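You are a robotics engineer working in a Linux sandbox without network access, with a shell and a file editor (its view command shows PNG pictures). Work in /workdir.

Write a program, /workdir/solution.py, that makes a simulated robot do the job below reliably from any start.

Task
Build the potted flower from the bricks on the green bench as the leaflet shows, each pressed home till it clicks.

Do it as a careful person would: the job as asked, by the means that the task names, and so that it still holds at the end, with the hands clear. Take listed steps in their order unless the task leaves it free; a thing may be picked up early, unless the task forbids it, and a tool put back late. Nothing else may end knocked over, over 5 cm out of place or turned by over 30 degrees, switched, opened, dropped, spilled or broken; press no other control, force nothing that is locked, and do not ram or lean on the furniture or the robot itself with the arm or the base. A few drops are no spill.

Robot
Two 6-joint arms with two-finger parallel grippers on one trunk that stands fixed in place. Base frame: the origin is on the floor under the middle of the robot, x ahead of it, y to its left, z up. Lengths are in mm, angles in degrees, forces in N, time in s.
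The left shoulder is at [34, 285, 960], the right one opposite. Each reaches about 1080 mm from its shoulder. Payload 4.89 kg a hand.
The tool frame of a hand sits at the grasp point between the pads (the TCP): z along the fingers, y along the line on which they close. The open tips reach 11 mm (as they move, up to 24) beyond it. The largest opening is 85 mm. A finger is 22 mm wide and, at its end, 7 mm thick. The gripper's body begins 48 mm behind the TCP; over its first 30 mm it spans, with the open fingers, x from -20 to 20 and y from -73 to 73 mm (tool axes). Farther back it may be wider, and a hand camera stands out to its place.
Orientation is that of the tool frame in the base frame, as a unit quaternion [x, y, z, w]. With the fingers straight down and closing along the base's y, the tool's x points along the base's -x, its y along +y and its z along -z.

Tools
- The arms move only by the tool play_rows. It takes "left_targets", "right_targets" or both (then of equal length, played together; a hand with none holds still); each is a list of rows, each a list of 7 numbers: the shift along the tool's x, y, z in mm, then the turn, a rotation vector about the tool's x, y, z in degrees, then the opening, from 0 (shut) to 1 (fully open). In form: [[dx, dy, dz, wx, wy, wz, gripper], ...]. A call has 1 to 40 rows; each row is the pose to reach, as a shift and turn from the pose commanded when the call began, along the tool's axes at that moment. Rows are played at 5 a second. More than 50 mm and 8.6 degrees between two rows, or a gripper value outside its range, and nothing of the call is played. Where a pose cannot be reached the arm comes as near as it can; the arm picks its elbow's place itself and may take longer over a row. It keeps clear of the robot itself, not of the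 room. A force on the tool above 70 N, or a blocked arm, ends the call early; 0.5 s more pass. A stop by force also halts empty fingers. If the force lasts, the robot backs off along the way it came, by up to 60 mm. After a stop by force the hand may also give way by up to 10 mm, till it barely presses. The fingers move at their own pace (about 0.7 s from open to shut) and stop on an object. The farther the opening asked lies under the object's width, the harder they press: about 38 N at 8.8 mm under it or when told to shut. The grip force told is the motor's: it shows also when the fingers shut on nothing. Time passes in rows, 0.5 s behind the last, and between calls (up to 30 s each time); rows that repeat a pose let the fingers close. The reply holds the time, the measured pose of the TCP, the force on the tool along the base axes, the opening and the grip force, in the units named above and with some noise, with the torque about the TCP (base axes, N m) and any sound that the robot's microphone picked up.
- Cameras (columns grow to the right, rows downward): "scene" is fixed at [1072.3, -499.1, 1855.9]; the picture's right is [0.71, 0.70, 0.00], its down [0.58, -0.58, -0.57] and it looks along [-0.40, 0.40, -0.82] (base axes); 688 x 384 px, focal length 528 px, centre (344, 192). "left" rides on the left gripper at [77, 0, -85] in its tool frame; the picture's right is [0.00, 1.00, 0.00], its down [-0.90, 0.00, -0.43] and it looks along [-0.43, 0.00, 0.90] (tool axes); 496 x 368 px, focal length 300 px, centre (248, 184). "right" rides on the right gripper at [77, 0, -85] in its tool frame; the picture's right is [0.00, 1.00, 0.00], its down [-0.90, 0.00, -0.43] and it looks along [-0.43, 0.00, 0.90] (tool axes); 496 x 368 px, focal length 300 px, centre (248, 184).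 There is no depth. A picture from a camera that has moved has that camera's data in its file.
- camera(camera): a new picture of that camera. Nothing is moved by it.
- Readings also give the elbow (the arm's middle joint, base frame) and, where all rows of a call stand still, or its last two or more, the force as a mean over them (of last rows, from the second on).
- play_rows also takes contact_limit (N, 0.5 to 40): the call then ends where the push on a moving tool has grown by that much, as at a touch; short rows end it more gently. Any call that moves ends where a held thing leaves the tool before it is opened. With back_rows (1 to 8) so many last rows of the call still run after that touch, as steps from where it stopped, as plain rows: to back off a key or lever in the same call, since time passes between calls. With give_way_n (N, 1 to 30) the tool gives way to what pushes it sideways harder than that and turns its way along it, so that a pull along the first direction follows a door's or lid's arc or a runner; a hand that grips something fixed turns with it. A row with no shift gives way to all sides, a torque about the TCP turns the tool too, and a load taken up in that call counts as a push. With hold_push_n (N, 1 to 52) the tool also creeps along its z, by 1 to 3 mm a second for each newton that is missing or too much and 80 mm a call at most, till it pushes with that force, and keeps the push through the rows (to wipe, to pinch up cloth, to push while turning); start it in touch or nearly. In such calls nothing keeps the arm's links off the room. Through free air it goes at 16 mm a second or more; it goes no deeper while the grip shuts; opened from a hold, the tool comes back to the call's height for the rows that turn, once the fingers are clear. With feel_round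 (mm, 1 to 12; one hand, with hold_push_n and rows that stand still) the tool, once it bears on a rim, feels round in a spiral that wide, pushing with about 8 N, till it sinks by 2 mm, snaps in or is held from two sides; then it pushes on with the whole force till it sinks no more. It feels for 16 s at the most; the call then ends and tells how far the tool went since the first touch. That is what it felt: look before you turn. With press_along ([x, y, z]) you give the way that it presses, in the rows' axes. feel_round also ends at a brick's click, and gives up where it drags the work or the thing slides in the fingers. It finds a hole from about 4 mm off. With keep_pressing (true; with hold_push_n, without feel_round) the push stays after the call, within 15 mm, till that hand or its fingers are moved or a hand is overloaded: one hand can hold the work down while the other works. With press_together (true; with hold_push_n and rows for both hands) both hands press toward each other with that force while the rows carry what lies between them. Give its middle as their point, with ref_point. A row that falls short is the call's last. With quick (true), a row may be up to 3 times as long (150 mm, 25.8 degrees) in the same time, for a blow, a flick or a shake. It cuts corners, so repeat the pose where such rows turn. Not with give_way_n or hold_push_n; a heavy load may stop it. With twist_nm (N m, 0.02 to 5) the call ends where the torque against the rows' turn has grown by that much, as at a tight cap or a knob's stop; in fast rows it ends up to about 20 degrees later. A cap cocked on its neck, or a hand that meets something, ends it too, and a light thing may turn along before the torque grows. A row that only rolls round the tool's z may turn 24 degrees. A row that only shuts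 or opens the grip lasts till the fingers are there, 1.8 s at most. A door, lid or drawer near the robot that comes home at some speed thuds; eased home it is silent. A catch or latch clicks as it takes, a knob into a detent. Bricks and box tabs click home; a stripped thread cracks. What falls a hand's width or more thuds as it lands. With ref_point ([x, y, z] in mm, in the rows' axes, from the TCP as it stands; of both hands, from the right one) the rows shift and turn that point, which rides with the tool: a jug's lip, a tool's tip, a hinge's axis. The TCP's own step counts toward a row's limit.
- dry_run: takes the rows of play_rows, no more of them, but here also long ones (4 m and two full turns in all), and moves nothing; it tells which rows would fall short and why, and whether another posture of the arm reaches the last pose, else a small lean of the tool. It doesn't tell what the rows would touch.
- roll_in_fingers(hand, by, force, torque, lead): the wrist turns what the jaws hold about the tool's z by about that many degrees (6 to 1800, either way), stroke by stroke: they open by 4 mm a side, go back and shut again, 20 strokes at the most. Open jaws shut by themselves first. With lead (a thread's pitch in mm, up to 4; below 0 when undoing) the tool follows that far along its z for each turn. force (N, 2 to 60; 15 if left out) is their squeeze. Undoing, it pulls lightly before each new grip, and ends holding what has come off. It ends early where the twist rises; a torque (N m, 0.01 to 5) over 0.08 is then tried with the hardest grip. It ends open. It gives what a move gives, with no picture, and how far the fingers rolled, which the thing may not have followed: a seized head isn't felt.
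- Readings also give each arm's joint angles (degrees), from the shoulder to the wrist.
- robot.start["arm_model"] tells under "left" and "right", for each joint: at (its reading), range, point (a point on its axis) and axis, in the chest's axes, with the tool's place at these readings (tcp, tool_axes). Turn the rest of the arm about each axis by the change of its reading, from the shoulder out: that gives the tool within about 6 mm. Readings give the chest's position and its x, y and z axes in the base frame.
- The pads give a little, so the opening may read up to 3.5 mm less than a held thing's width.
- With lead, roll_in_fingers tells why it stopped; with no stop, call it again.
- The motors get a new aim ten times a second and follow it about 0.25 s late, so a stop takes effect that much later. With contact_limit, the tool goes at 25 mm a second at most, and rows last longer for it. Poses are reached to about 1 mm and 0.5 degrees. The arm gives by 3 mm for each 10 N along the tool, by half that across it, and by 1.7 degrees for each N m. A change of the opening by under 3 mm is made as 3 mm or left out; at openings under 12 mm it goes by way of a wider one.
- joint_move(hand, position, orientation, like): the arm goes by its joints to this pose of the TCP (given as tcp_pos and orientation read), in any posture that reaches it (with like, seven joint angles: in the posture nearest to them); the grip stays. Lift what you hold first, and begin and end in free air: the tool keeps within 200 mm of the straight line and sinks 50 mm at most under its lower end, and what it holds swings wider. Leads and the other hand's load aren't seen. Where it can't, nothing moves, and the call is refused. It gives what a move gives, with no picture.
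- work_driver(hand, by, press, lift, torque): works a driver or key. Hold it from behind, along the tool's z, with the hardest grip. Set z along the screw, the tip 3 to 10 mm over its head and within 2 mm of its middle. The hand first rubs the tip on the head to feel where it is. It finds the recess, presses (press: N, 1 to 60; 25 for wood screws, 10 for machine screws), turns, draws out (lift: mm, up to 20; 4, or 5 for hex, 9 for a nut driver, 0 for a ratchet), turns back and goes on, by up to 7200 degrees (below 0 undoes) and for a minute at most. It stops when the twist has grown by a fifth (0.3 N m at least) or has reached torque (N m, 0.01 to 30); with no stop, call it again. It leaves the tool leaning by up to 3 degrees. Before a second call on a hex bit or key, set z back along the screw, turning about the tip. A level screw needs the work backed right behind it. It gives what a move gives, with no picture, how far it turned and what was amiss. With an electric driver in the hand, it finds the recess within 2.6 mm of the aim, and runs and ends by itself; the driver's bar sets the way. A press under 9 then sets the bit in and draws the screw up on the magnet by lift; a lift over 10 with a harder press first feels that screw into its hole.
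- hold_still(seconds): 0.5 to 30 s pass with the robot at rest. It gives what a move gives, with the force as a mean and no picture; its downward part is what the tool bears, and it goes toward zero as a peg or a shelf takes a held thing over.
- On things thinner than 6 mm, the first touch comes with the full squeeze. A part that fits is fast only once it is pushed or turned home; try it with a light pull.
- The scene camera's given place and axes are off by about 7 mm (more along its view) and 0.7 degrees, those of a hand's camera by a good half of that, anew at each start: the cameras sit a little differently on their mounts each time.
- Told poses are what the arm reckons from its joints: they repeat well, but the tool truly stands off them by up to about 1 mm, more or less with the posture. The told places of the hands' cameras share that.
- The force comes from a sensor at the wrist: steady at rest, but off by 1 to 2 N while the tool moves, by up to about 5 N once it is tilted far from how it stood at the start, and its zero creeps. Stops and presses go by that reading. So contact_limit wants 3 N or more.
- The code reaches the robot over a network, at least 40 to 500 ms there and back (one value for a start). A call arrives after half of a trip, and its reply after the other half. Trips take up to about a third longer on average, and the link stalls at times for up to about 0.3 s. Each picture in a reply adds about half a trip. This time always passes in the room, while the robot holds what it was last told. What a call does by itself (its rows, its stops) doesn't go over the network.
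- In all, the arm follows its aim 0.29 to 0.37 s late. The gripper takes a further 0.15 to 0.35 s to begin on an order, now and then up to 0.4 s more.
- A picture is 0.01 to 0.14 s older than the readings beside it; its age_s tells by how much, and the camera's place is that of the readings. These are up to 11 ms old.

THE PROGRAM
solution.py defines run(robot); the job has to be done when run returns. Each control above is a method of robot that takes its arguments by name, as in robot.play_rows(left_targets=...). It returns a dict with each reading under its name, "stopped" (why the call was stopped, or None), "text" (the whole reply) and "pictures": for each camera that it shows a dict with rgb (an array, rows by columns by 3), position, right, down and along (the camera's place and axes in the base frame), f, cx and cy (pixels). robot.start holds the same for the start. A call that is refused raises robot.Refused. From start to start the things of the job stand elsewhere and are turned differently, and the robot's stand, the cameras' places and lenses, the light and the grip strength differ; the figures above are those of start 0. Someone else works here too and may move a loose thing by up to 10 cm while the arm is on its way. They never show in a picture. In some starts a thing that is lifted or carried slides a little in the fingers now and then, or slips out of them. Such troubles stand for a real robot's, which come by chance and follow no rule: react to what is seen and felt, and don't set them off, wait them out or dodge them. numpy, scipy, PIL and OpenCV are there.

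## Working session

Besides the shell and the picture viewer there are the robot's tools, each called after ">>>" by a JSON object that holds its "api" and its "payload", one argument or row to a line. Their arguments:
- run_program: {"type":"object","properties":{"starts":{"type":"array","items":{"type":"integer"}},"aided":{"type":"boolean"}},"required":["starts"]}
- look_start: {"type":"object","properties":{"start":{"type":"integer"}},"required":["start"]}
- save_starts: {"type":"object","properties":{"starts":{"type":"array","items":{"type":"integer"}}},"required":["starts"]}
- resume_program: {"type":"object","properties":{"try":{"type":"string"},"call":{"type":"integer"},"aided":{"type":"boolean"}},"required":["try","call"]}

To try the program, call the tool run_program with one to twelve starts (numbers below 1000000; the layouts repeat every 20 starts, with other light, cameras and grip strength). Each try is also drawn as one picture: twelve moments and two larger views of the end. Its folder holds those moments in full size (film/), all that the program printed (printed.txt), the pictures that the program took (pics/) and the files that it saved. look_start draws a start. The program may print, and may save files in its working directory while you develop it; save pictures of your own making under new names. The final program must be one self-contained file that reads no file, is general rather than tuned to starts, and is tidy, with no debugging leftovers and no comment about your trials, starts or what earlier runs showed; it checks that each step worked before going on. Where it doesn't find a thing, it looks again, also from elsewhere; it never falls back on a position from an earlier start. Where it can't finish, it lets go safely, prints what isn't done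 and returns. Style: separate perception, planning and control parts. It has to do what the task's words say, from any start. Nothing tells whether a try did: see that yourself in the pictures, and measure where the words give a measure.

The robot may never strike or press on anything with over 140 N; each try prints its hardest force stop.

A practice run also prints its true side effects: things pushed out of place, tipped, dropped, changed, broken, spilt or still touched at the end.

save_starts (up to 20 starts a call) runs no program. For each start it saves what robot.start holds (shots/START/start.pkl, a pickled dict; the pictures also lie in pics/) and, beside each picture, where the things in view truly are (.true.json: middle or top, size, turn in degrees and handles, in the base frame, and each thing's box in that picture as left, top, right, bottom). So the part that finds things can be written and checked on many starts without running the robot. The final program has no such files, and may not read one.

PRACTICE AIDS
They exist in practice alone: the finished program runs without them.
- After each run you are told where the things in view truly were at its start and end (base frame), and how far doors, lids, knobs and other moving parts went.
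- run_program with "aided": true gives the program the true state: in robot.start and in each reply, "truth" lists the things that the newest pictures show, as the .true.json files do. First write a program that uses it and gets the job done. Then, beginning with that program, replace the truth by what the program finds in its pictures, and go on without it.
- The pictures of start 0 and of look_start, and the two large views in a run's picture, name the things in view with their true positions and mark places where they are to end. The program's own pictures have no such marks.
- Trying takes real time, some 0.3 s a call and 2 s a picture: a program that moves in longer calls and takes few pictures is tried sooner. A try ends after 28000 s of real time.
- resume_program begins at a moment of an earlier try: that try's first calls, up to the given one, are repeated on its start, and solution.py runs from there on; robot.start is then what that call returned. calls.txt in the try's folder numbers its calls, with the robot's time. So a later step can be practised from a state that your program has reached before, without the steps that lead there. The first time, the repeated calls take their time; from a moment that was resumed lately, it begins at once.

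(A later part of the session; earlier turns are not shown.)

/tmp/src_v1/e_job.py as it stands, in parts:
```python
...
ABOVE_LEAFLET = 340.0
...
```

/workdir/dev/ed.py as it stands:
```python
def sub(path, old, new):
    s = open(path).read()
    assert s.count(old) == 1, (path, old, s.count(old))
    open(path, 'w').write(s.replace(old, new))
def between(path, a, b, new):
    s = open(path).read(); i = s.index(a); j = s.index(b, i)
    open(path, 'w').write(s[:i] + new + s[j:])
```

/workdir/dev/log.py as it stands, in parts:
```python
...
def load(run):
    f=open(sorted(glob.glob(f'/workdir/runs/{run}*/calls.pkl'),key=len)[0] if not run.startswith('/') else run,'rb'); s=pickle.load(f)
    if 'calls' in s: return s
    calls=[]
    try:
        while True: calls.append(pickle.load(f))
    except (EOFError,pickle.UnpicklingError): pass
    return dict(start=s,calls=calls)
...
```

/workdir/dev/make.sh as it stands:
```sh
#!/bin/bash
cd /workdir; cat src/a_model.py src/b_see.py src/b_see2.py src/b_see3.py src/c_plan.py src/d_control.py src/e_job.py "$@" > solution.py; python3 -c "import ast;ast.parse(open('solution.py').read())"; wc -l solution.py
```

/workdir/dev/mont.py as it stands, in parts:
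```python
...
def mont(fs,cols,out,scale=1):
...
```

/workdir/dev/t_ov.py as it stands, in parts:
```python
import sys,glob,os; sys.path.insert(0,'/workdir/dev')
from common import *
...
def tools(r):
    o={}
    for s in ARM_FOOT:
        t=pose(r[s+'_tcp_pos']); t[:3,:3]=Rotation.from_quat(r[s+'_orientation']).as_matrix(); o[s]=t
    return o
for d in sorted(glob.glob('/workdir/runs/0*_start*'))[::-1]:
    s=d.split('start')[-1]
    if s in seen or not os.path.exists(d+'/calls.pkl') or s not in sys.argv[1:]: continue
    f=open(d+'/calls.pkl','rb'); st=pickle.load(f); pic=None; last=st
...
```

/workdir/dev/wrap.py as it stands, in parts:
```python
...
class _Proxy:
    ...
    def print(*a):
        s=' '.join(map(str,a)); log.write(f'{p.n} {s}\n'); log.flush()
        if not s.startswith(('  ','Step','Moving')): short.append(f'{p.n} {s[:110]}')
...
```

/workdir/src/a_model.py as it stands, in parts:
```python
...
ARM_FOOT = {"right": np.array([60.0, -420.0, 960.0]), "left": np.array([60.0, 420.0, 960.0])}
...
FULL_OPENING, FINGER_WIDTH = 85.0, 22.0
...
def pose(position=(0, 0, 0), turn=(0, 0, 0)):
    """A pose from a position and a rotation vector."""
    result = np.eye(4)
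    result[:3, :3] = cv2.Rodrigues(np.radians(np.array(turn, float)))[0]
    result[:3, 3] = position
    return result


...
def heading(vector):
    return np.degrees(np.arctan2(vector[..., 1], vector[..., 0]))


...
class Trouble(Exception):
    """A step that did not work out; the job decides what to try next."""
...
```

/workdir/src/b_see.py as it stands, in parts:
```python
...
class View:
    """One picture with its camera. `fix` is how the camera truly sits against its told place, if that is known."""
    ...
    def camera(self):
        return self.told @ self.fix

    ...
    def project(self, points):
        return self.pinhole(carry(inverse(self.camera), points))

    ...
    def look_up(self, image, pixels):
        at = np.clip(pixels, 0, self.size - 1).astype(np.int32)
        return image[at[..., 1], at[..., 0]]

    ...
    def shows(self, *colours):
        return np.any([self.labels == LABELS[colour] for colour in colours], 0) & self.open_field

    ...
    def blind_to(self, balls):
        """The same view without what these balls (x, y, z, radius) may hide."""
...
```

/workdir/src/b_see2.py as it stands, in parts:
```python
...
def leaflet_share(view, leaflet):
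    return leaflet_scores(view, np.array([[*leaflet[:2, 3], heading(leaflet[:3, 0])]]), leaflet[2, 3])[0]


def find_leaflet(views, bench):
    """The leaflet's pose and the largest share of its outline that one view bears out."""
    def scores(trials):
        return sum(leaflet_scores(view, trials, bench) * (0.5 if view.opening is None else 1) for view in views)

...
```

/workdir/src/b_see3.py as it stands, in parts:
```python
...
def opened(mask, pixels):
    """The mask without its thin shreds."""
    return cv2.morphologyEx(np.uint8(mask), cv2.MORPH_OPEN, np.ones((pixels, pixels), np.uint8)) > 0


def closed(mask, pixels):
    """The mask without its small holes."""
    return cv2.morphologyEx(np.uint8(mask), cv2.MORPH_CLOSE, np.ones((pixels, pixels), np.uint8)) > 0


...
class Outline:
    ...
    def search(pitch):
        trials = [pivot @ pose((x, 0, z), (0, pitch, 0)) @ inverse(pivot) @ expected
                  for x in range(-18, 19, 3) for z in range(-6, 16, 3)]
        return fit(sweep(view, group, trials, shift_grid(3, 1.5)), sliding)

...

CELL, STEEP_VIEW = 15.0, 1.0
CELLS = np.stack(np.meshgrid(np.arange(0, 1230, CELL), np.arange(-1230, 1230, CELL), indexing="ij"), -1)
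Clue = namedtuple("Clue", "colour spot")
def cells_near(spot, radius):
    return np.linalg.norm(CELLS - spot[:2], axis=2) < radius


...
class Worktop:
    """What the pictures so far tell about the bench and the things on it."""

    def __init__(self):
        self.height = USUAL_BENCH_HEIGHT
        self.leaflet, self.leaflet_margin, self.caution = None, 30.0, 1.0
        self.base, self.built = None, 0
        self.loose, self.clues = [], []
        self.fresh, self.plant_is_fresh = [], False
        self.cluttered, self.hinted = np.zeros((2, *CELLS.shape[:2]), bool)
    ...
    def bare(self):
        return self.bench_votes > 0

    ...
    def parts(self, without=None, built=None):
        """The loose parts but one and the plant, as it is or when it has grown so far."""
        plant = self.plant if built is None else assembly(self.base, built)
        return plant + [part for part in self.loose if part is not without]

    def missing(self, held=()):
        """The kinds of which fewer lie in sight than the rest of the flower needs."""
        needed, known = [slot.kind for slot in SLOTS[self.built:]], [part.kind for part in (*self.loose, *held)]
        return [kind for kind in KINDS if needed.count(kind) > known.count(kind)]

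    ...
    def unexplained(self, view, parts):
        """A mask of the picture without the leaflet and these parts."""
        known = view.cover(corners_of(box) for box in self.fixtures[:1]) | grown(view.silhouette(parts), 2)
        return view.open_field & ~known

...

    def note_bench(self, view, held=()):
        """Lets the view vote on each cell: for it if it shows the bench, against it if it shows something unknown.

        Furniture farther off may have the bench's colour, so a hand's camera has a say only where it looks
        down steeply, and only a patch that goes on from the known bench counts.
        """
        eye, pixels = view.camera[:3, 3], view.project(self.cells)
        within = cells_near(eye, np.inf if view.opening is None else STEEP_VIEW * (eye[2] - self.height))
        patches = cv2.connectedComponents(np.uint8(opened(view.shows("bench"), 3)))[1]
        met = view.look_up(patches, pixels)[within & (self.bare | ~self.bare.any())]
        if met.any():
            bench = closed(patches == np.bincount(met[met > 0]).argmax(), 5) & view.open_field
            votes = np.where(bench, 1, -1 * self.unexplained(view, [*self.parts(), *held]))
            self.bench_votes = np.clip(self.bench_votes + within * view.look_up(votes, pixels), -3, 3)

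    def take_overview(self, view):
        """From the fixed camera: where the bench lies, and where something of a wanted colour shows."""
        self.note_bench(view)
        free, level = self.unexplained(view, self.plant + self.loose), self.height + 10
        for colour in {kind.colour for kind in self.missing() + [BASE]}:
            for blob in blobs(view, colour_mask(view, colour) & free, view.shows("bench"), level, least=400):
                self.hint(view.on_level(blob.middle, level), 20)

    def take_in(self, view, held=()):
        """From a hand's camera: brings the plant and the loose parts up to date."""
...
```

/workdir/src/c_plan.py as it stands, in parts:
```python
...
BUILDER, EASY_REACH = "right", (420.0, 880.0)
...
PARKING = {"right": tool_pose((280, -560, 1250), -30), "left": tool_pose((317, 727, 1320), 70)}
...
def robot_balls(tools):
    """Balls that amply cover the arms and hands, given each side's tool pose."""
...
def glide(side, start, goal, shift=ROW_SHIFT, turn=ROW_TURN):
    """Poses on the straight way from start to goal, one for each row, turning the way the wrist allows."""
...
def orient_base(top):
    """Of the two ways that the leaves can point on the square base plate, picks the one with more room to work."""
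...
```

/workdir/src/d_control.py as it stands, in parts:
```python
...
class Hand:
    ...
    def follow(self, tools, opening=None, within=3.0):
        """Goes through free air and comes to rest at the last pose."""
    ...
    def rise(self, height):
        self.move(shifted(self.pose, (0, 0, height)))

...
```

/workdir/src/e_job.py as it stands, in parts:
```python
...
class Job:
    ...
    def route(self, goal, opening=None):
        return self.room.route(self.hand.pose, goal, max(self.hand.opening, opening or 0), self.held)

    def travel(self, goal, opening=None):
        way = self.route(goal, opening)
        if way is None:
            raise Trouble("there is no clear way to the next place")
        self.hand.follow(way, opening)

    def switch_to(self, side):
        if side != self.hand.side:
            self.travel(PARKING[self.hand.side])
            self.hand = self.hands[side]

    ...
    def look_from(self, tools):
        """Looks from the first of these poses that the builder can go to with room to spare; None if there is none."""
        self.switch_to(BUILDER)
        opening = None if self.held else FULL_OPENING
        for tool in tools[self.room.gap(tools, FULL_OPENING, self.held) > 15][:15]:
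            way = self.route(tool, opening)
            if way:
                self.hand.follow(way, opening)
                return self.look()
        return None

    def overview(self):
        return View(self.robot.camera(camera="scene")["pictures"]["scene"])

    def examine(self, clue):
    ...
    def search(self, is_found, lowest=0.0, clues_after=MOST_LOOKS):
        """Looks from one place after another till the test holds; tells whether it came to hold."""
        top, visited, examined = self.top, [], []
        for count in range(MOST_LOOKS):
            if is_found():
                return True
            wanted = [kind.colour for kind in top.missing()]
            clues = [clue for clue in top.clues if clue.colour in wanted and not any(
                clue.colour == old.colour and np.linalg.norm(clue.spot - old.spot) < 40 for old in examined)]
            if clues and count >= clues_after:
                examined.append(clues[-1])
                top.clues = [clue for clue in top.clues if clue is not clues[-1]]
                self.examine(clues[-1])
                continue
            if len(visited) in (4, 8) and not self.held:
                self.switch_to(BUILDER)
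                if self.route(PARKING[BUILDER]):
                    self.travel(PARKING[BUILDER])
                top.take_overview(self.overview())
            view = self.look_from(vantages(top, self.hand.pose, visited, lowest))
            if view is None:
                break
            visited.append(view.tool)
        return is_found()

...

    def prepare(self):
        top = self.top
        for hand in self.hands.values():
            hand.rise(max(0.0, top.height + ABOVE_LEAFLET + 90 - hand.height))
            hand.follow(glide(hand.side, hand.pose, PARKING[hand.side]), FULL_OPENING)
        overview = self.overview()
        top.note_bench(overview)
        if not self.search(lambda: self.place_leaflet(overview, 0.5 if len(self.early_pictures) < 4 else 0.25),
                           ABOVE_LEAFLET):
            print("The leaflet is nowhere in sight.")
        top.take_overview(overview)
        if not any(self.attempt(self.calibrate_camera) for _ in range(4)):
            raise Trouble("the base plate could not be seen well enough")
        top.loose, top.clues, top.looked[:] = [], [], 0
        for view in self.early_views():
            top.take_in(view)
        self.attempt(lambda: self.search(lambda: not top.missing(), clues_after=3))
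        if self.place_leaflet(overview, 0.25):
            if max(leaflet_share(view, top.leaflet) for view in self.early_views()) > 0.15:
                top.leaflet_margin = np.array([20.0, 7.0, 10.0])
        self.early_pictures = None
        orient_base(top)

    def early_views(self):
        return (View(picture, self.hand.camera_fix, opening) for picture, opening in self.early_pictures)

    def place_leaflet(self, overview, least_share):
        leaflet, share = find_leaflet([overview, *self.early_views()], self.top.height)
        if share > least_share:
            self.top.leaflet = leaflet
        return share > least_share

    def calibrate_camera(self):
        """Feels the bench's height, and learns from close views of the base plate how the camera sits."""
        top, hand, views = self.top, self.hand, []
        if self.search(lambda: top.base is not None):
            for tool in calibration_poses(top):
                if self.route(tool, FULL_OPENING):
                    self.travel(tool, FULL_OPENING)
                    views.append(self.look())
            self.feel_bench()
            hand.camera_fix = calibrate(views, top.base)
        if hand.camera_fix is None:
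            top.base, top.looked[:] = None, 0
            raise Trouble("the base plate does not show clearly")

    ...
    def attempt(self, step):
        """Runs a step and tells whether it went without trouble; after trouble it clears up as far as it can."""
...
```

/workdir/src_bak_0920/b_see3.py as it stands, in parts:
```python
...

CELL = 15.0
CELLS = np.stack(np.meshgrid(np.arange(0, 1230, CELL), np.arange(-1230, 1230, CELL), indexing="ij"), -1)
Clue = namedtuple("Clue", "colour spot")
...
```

View /tmp/m.png

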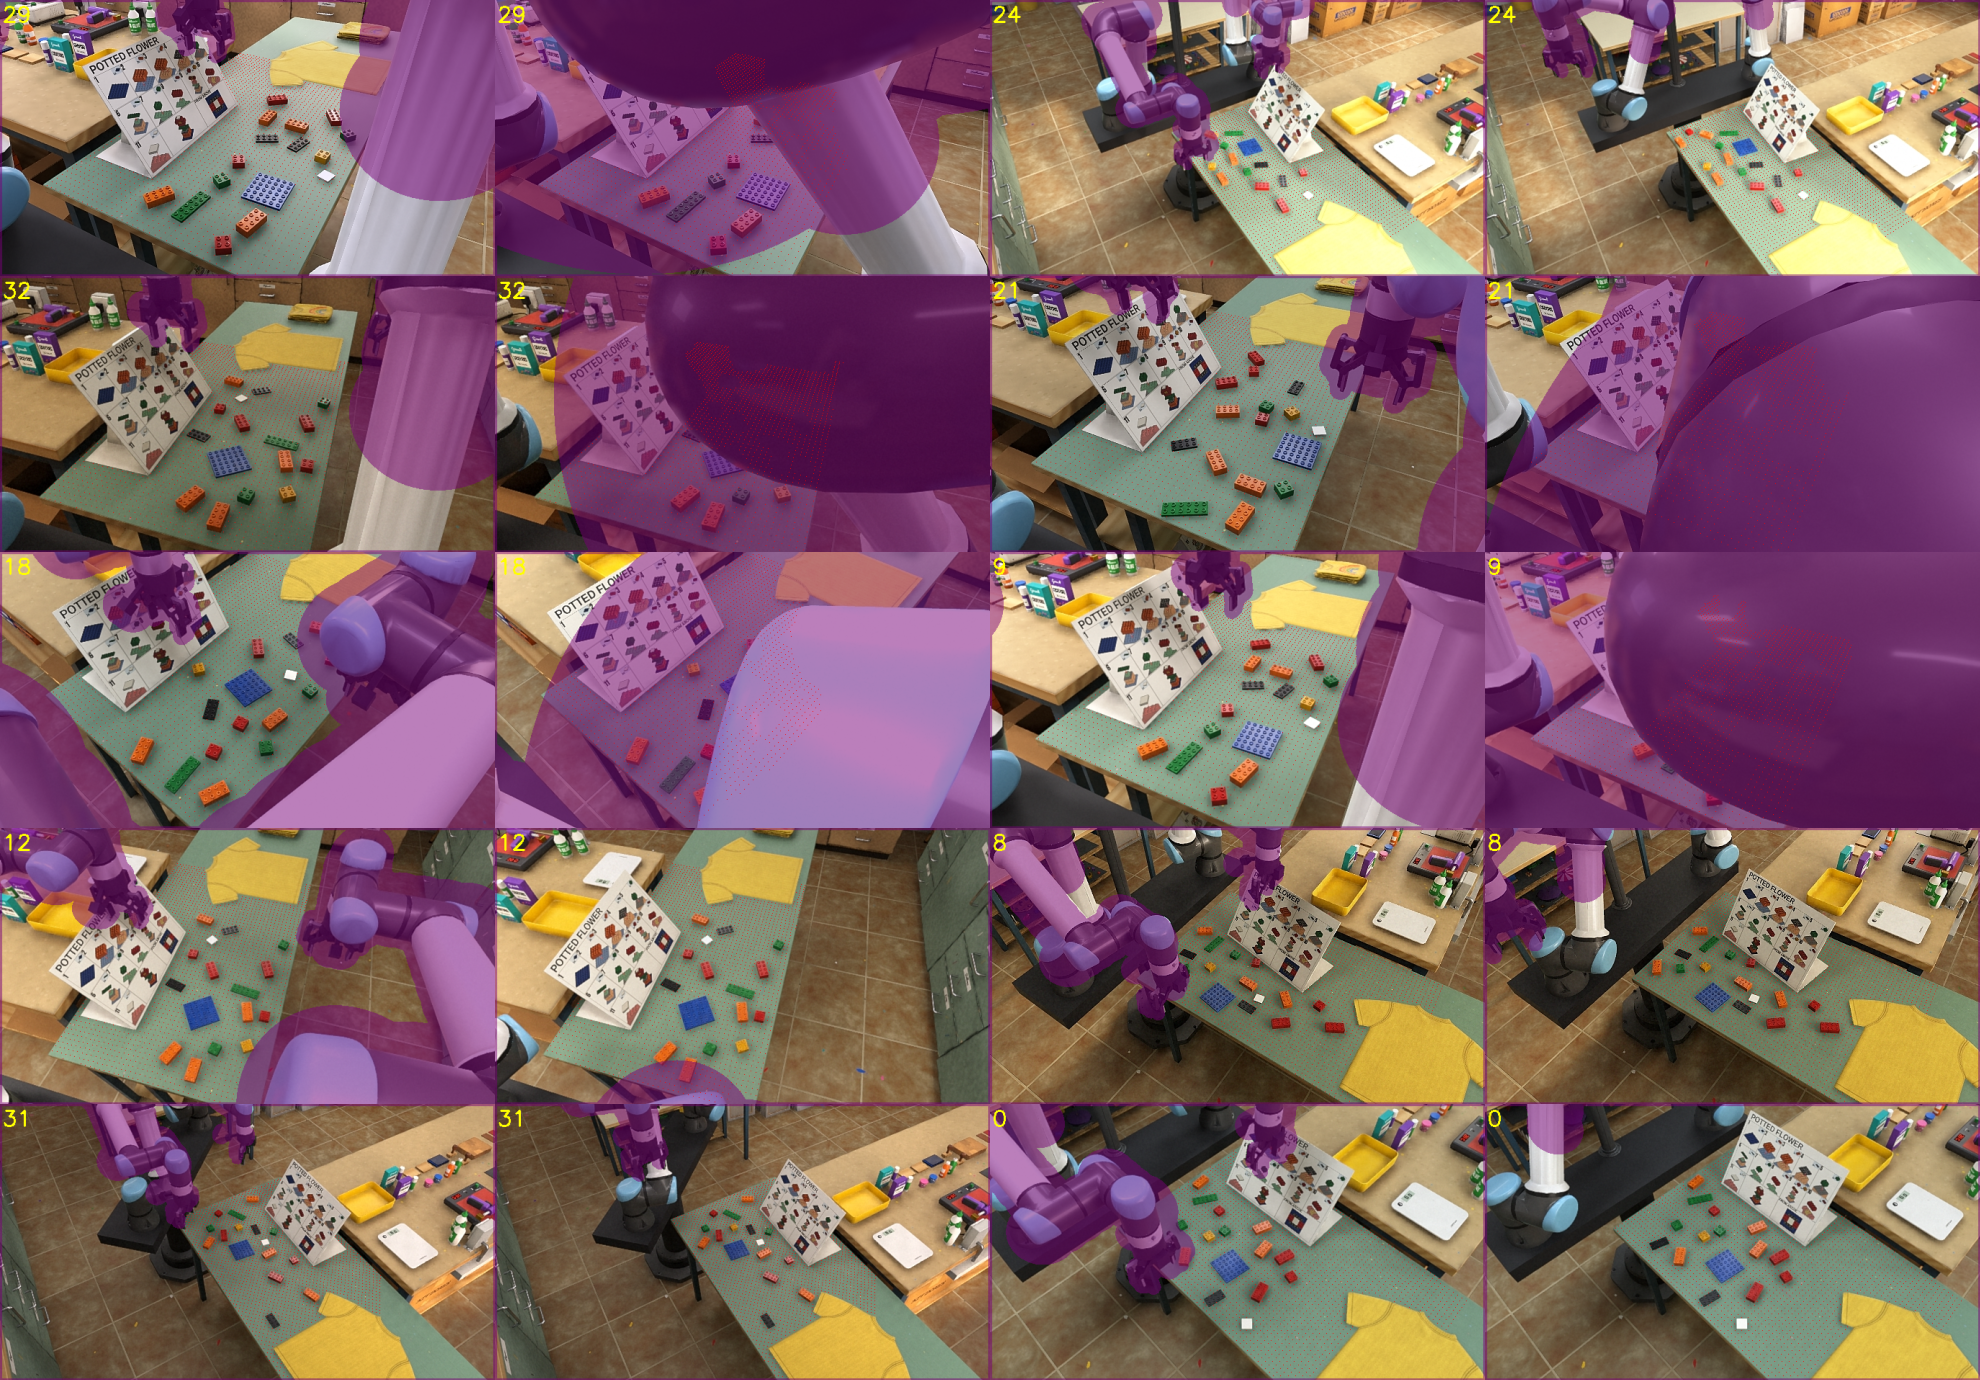

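```bash
cd /workdir; cat > /tmp/e4.py <<'E'
import sys; sys.path.insert(0,'/workdir/dev')
from ed import *
between('src/b_see3.py','    def note_bench(self, view, held=()):','    def take_overview(','''    def note_bench(self, view, held=()):
        """Lets the view vote on each cell: for it if it shows the bench, against it if it shows something unknown.

        Furniture farther off may have the bench's colour, so a hand's camera has a say only where it looks
        down steeply, and only one patch counts: by preference one that goes on from the known bench.
        """
        eye, pixels = view.camera[:3, 3], view.project(self.cells)
        within = cells_near(eye, np.inf if view.opening is None else eye[2] - self.height)
        patches = cv2.connectedComponents(np.uint8(opened(view.shows("bench"), 3)))[1]
        shares = np.bincount(view.look_up(patches, pixels)[within], 1 + 9 * self.bare[within], minlength=2)
        bench = closed(patches == 1 + shares[1:].argmax(), 5) & view.open_field
        votes = np.where(bench, 1, -1 * self.unexplained(view, [*self.parts(), *held]))
        self.bench_votes = np.clip(self.bench_votes + within * view.look_up(votes, pixels), -3, 3)

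''')
sub('src/b_see3.py','CELL, STEEP_VIEW = 15.0, 1.0\n','CELL = 15.0\n')
sub('src/e_job.py','''        return View(self.robot.camera(camera="scene")["pictures"]["scene"])
''','''        arms = robot_balls({side: hand.pose for side, hand in self.hands.items()})
        return View(self.robot.camera(camera="scene")["pictures"]["scene"]).blind_to(arms)
''')
sub('src/e_job.py','''                self.switch_to(BUILDER)
                if self.route(PARKING[BUILDER]):
                    self.travel(PARKING[BUILDER])
                top.take_overview(self.overview())
''','''                top.take_overview(self.overview())
                if self.route(PARKING[BUILDER]):
                    self.travel(PARKING[BUILDER])
                    top.take_overview(self.overview())
''')
between('src/e_job.py','    def prepare(self):','    def calibrate_camera(','''    def prepare(self):
        top, overviews = self.top, [self.overview()]
        for hand in self.hands.values():
            hand.rise(max(0.0, top.height + ABOVE_LEAFLET + 90 - hand.height))
            hand.follow(glide(hand.side, hand.pose, PARKING[hand.side]), FULL_OPENING)
        overviews.append(self.overview())
        for view in overviews:
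            top.note_bench(view)
        if not self.search(lambda: self.place_leaflet(overviews, 0.5 if len(self.early_pictures) < 4 else 0.25),
                           ABOVE_LEAFLET):
            print("The leaflet is nowhere in sight.")
        for view in overviews:
            top.take_overview(view)
        if not any(self.attempt(self.calibrate_camera) for _ in range(4)):
            raise Trouble("the base plate could not be seen well enough")
        top.loose, top.clues, top.looked[:] = [], [], 0
        for view in self.early_views():
            top.take_in(view)
        self.attempt(lambda: self.search(lambda: not top.missing(), clues_after=3))
        if self.place_leaflet(overviews, 0.25):
            if max(leaflet_share(view, top.leaflet) for view in self.early_views()) > 0.15:
                top.leaflet_margin = np.array([20.0, 7.0, 10.0])
        self.early_pictures = None
        orient_base(top)

    def early_views(self):
        return (View(picture, self.hand.camera_fix, opening) for picture, opening in self.early_pictures)

    def place_leaflet(self, overviews, least_share):
        leaflet, share = find_leaflet([*overviews, *self.early_views()], self.top.height)
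        if share > least_share:
            self.top.leaflet = leaflet
        return share > least_share

''')
sub('src/b_see2.py','(0.5 if view.opening is None else 1)','(0.3 if view.opening is None else 1)')
E
python3 /tmp/e4.py; cat > dev/t_leaf.py <<'E'
import sys,glob,os; sys.path.insert(0,'/workdir/dev')
from common import *
seen=set(); ims=[]
def tools(r):
    o={}
    for s in ARM_FOOT:
        t=pose(r[s+'_tcp_pos']); t[:3,:3]=Rotation.from_quat(r[s+'_orientation']).as_matrix(); o[s]=t
    return o
for d in sorted(glob.glob('/workdir/runs/0*_start*'))[::-1]:
    s=d.split('start')[-1]
    if s in seen or not os.path.exists(d+'/calls.pkl'): continue
    f=open(d+'/calls.pkl','rb'); st=pickle.load(f); pic=None; last=st
    if 'calls' in st: continue
    for _ in range(30):
        try: c=pickle.load(f)
        except Exception: break
        if c[0]=='camera' and 'scene' in c[2]['pictures']: pic=c[2]['pictures']['scene']; break
        if c[0]!='camera': last=c[2]
    if pic is None: continue
    seen.add(s); top=Worktop()
    vs=[View(p).blind_to(robot_balls(tools(r))) for p,r in ((st['pictures']['scene'],st),(pic,last))]
    for v in vs: top.note_bench(v)
    a,sa=find_leaflet(vs,740.); b,sb=find_leaflet([View(pic)],740.); top.leaflet=a
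    for v in vs: top.take_overview(v)
    g=lambda p:None if p is None else (p[:2,3].round(),round(heading(p[:3,0])))
    print(s,g(a),round(sa,2),'old',g(b),round(sb,2),top.bare.sum())
    im=cv2.cvtColor(np.uint8((top.bench_votes+3)*42),cv2.COLOR_GRAY2BGR); im[top.hinted]=(0,0,255); im=cv2.resize(im[:,40:130],None,fx=3,fy=3,interpolation=0); cv2.putText(im,s,(3,18),0,0.6,(0,255,255),2); ims.append(im)
mont(ims,7,'/tmp/m.png',1)
E
OMP_NUM_THREADS=1 python3 dev/t_leaf.py
```

```text
29 (array([595., 253.]), 0) 0.77 old (array([594., 253.]), 0) 0.63 1521
27 (array([586., 207.]), 0) 0.75 old (array([586., 207.]), 0) 0.75 1543
26 (array([660., 190.]), 1) 0.77 old (array([661., 190.]), 1) 0.77 1616
24 (array([503., 169.]), -5) 0.78 old (array([503., 169.]), -4) 0.78 1688
23 (array([560., 189.]), -1) 0.81 old (array([560., 189.]), -1) 0.81 1667
22 (array([816., 275.]), -1) 0.76 old (array([816., 277.]), -1) 0.75 1418
30 (array([700., 200.]), -1) 0.78 old (array([704., 202.]), 0) 0.78 1531
25 (array([589., 278.]), 0) 0.78 old (array([590., 278.]), -1) 0.79 1679Traceback (most recent call last):
  File "/workdir/dev/t_leaf.py", line 21, in <module>
    vs=[View(p).blind_to(robot_balls(tools(r))) for p,r in ((st['pictures']['scene'],st),(pic,last))]
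                                                             ~~~~~~~~~~~~~~^^^^^^^^^
KeyError: 'scene'
```

View /tmp/m.png

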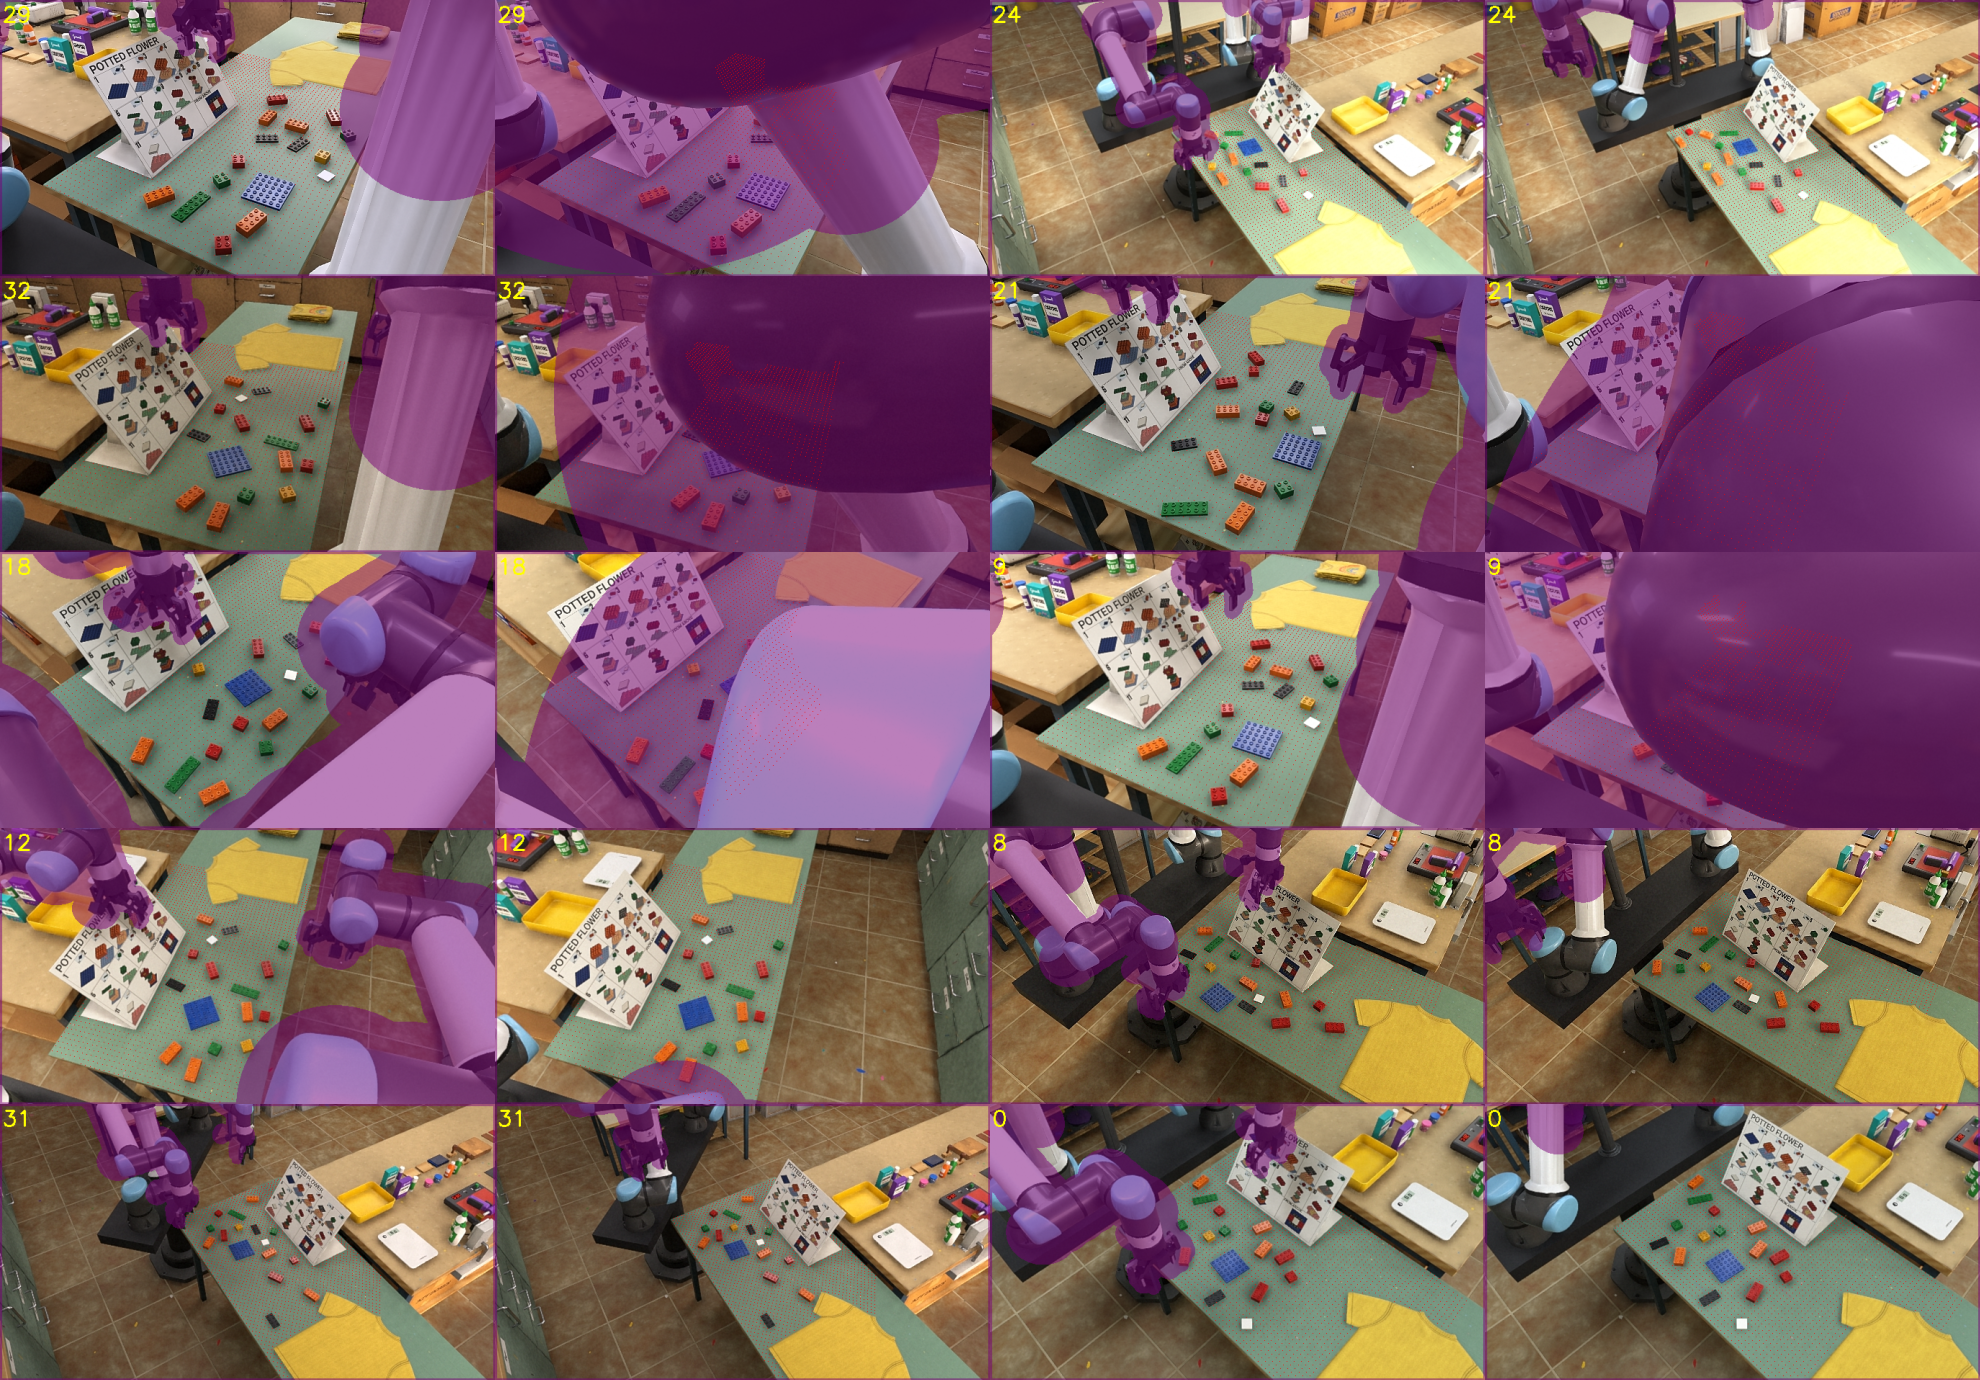

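```bash
cd /workdir; sed -i "s/    if 'calls' in st: continue/    if 'calls' in st or 'scene' not in st['pictures']: continue/" dev/t_leaf.py; OMP_NUM_THREADS=1 python3 dev/t_leaf.py | tail -n +9 | sed 's/array//g'
```

```text
32 (([600., 233.]), 1) 0.75 old (([388., 420.]), -87) 0.41 1688
28 (([559., 109.]), -13) 0.72 old (([557., 109.]), -12) 0.73 1619
21 (([645., 302.]), 0) 0.8 old (([443., 501.]), -90) 0.42 1441
18 (([605., 169.]), 0) 0.8 old (([606., 170.]), 0) 0.79 1358
16 (([642., 227.]), 2) 0.78 old (([642., 225.]), 2) 0.78 1712
15 (([603., 165.]), 0) 0.78 old (([605., 165.]), 1) 0.78 1689
9 (([599., 270.]), -1) 0.74 old (([397., 427.]), -93) 0.31 1571
4 (([488., 180.]), -4) 0.74 old (([488., 182.]), -5) 0.71 1407
14 (([627., 160.]), 1) 0.77 old (([625., 160.]), 1) 0.78 1699
13 (([698., 170.]), 4) 0.79 old (([698., 170.]), 4) 0.79 1597
12 (([599., 220.]), -1) 0.81 old (([597., 222.]), 0) 0.82 1708
10 (([698., 238.]), 1) 0.78 old (([699., 238.]), 1) 0.77 1650
8 (([581., 109.]), -13) 0.77 old (([581., 109.]), -13) 0.77 1604
7 (([592., 173.]), 0) 0.79 old (([593., 171.]), 0) 0.8 1513
6 (([677., 163.]), 2) 0.81 old (([673., 161.]), 0) 0.81 1645
3 (([552., 212.]), 0) 0.81 old (([552., 212.]), 0) 0.81 1714
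31 (([ 778., -333.]), -47) 0.8 old (([ 778., -333.]), -47) 0.8 1613
19 (([635., 322.]), 1) 0.81 old (([635., 322.]), 2) 0.81 1590
5 (([608., 262.]), -2) 0.78 old (([610., 260.]), -3) 0.79 1425
2 (([755., 315.]), -1) 0.79 old (([755., 315.]), -1) 0.79 1594
1 (([662., 313.]), 0) 0.79 old (([660., 315.]), -1) 0.79 1562
0 (([511., 215.]), 0) 0.78 old (([511., 215.]), 0) 0.78 1792
11 (([ 738., -309.]), -46) 0.8 old (([ 738., -309.]), -46) 0.8 1679
```

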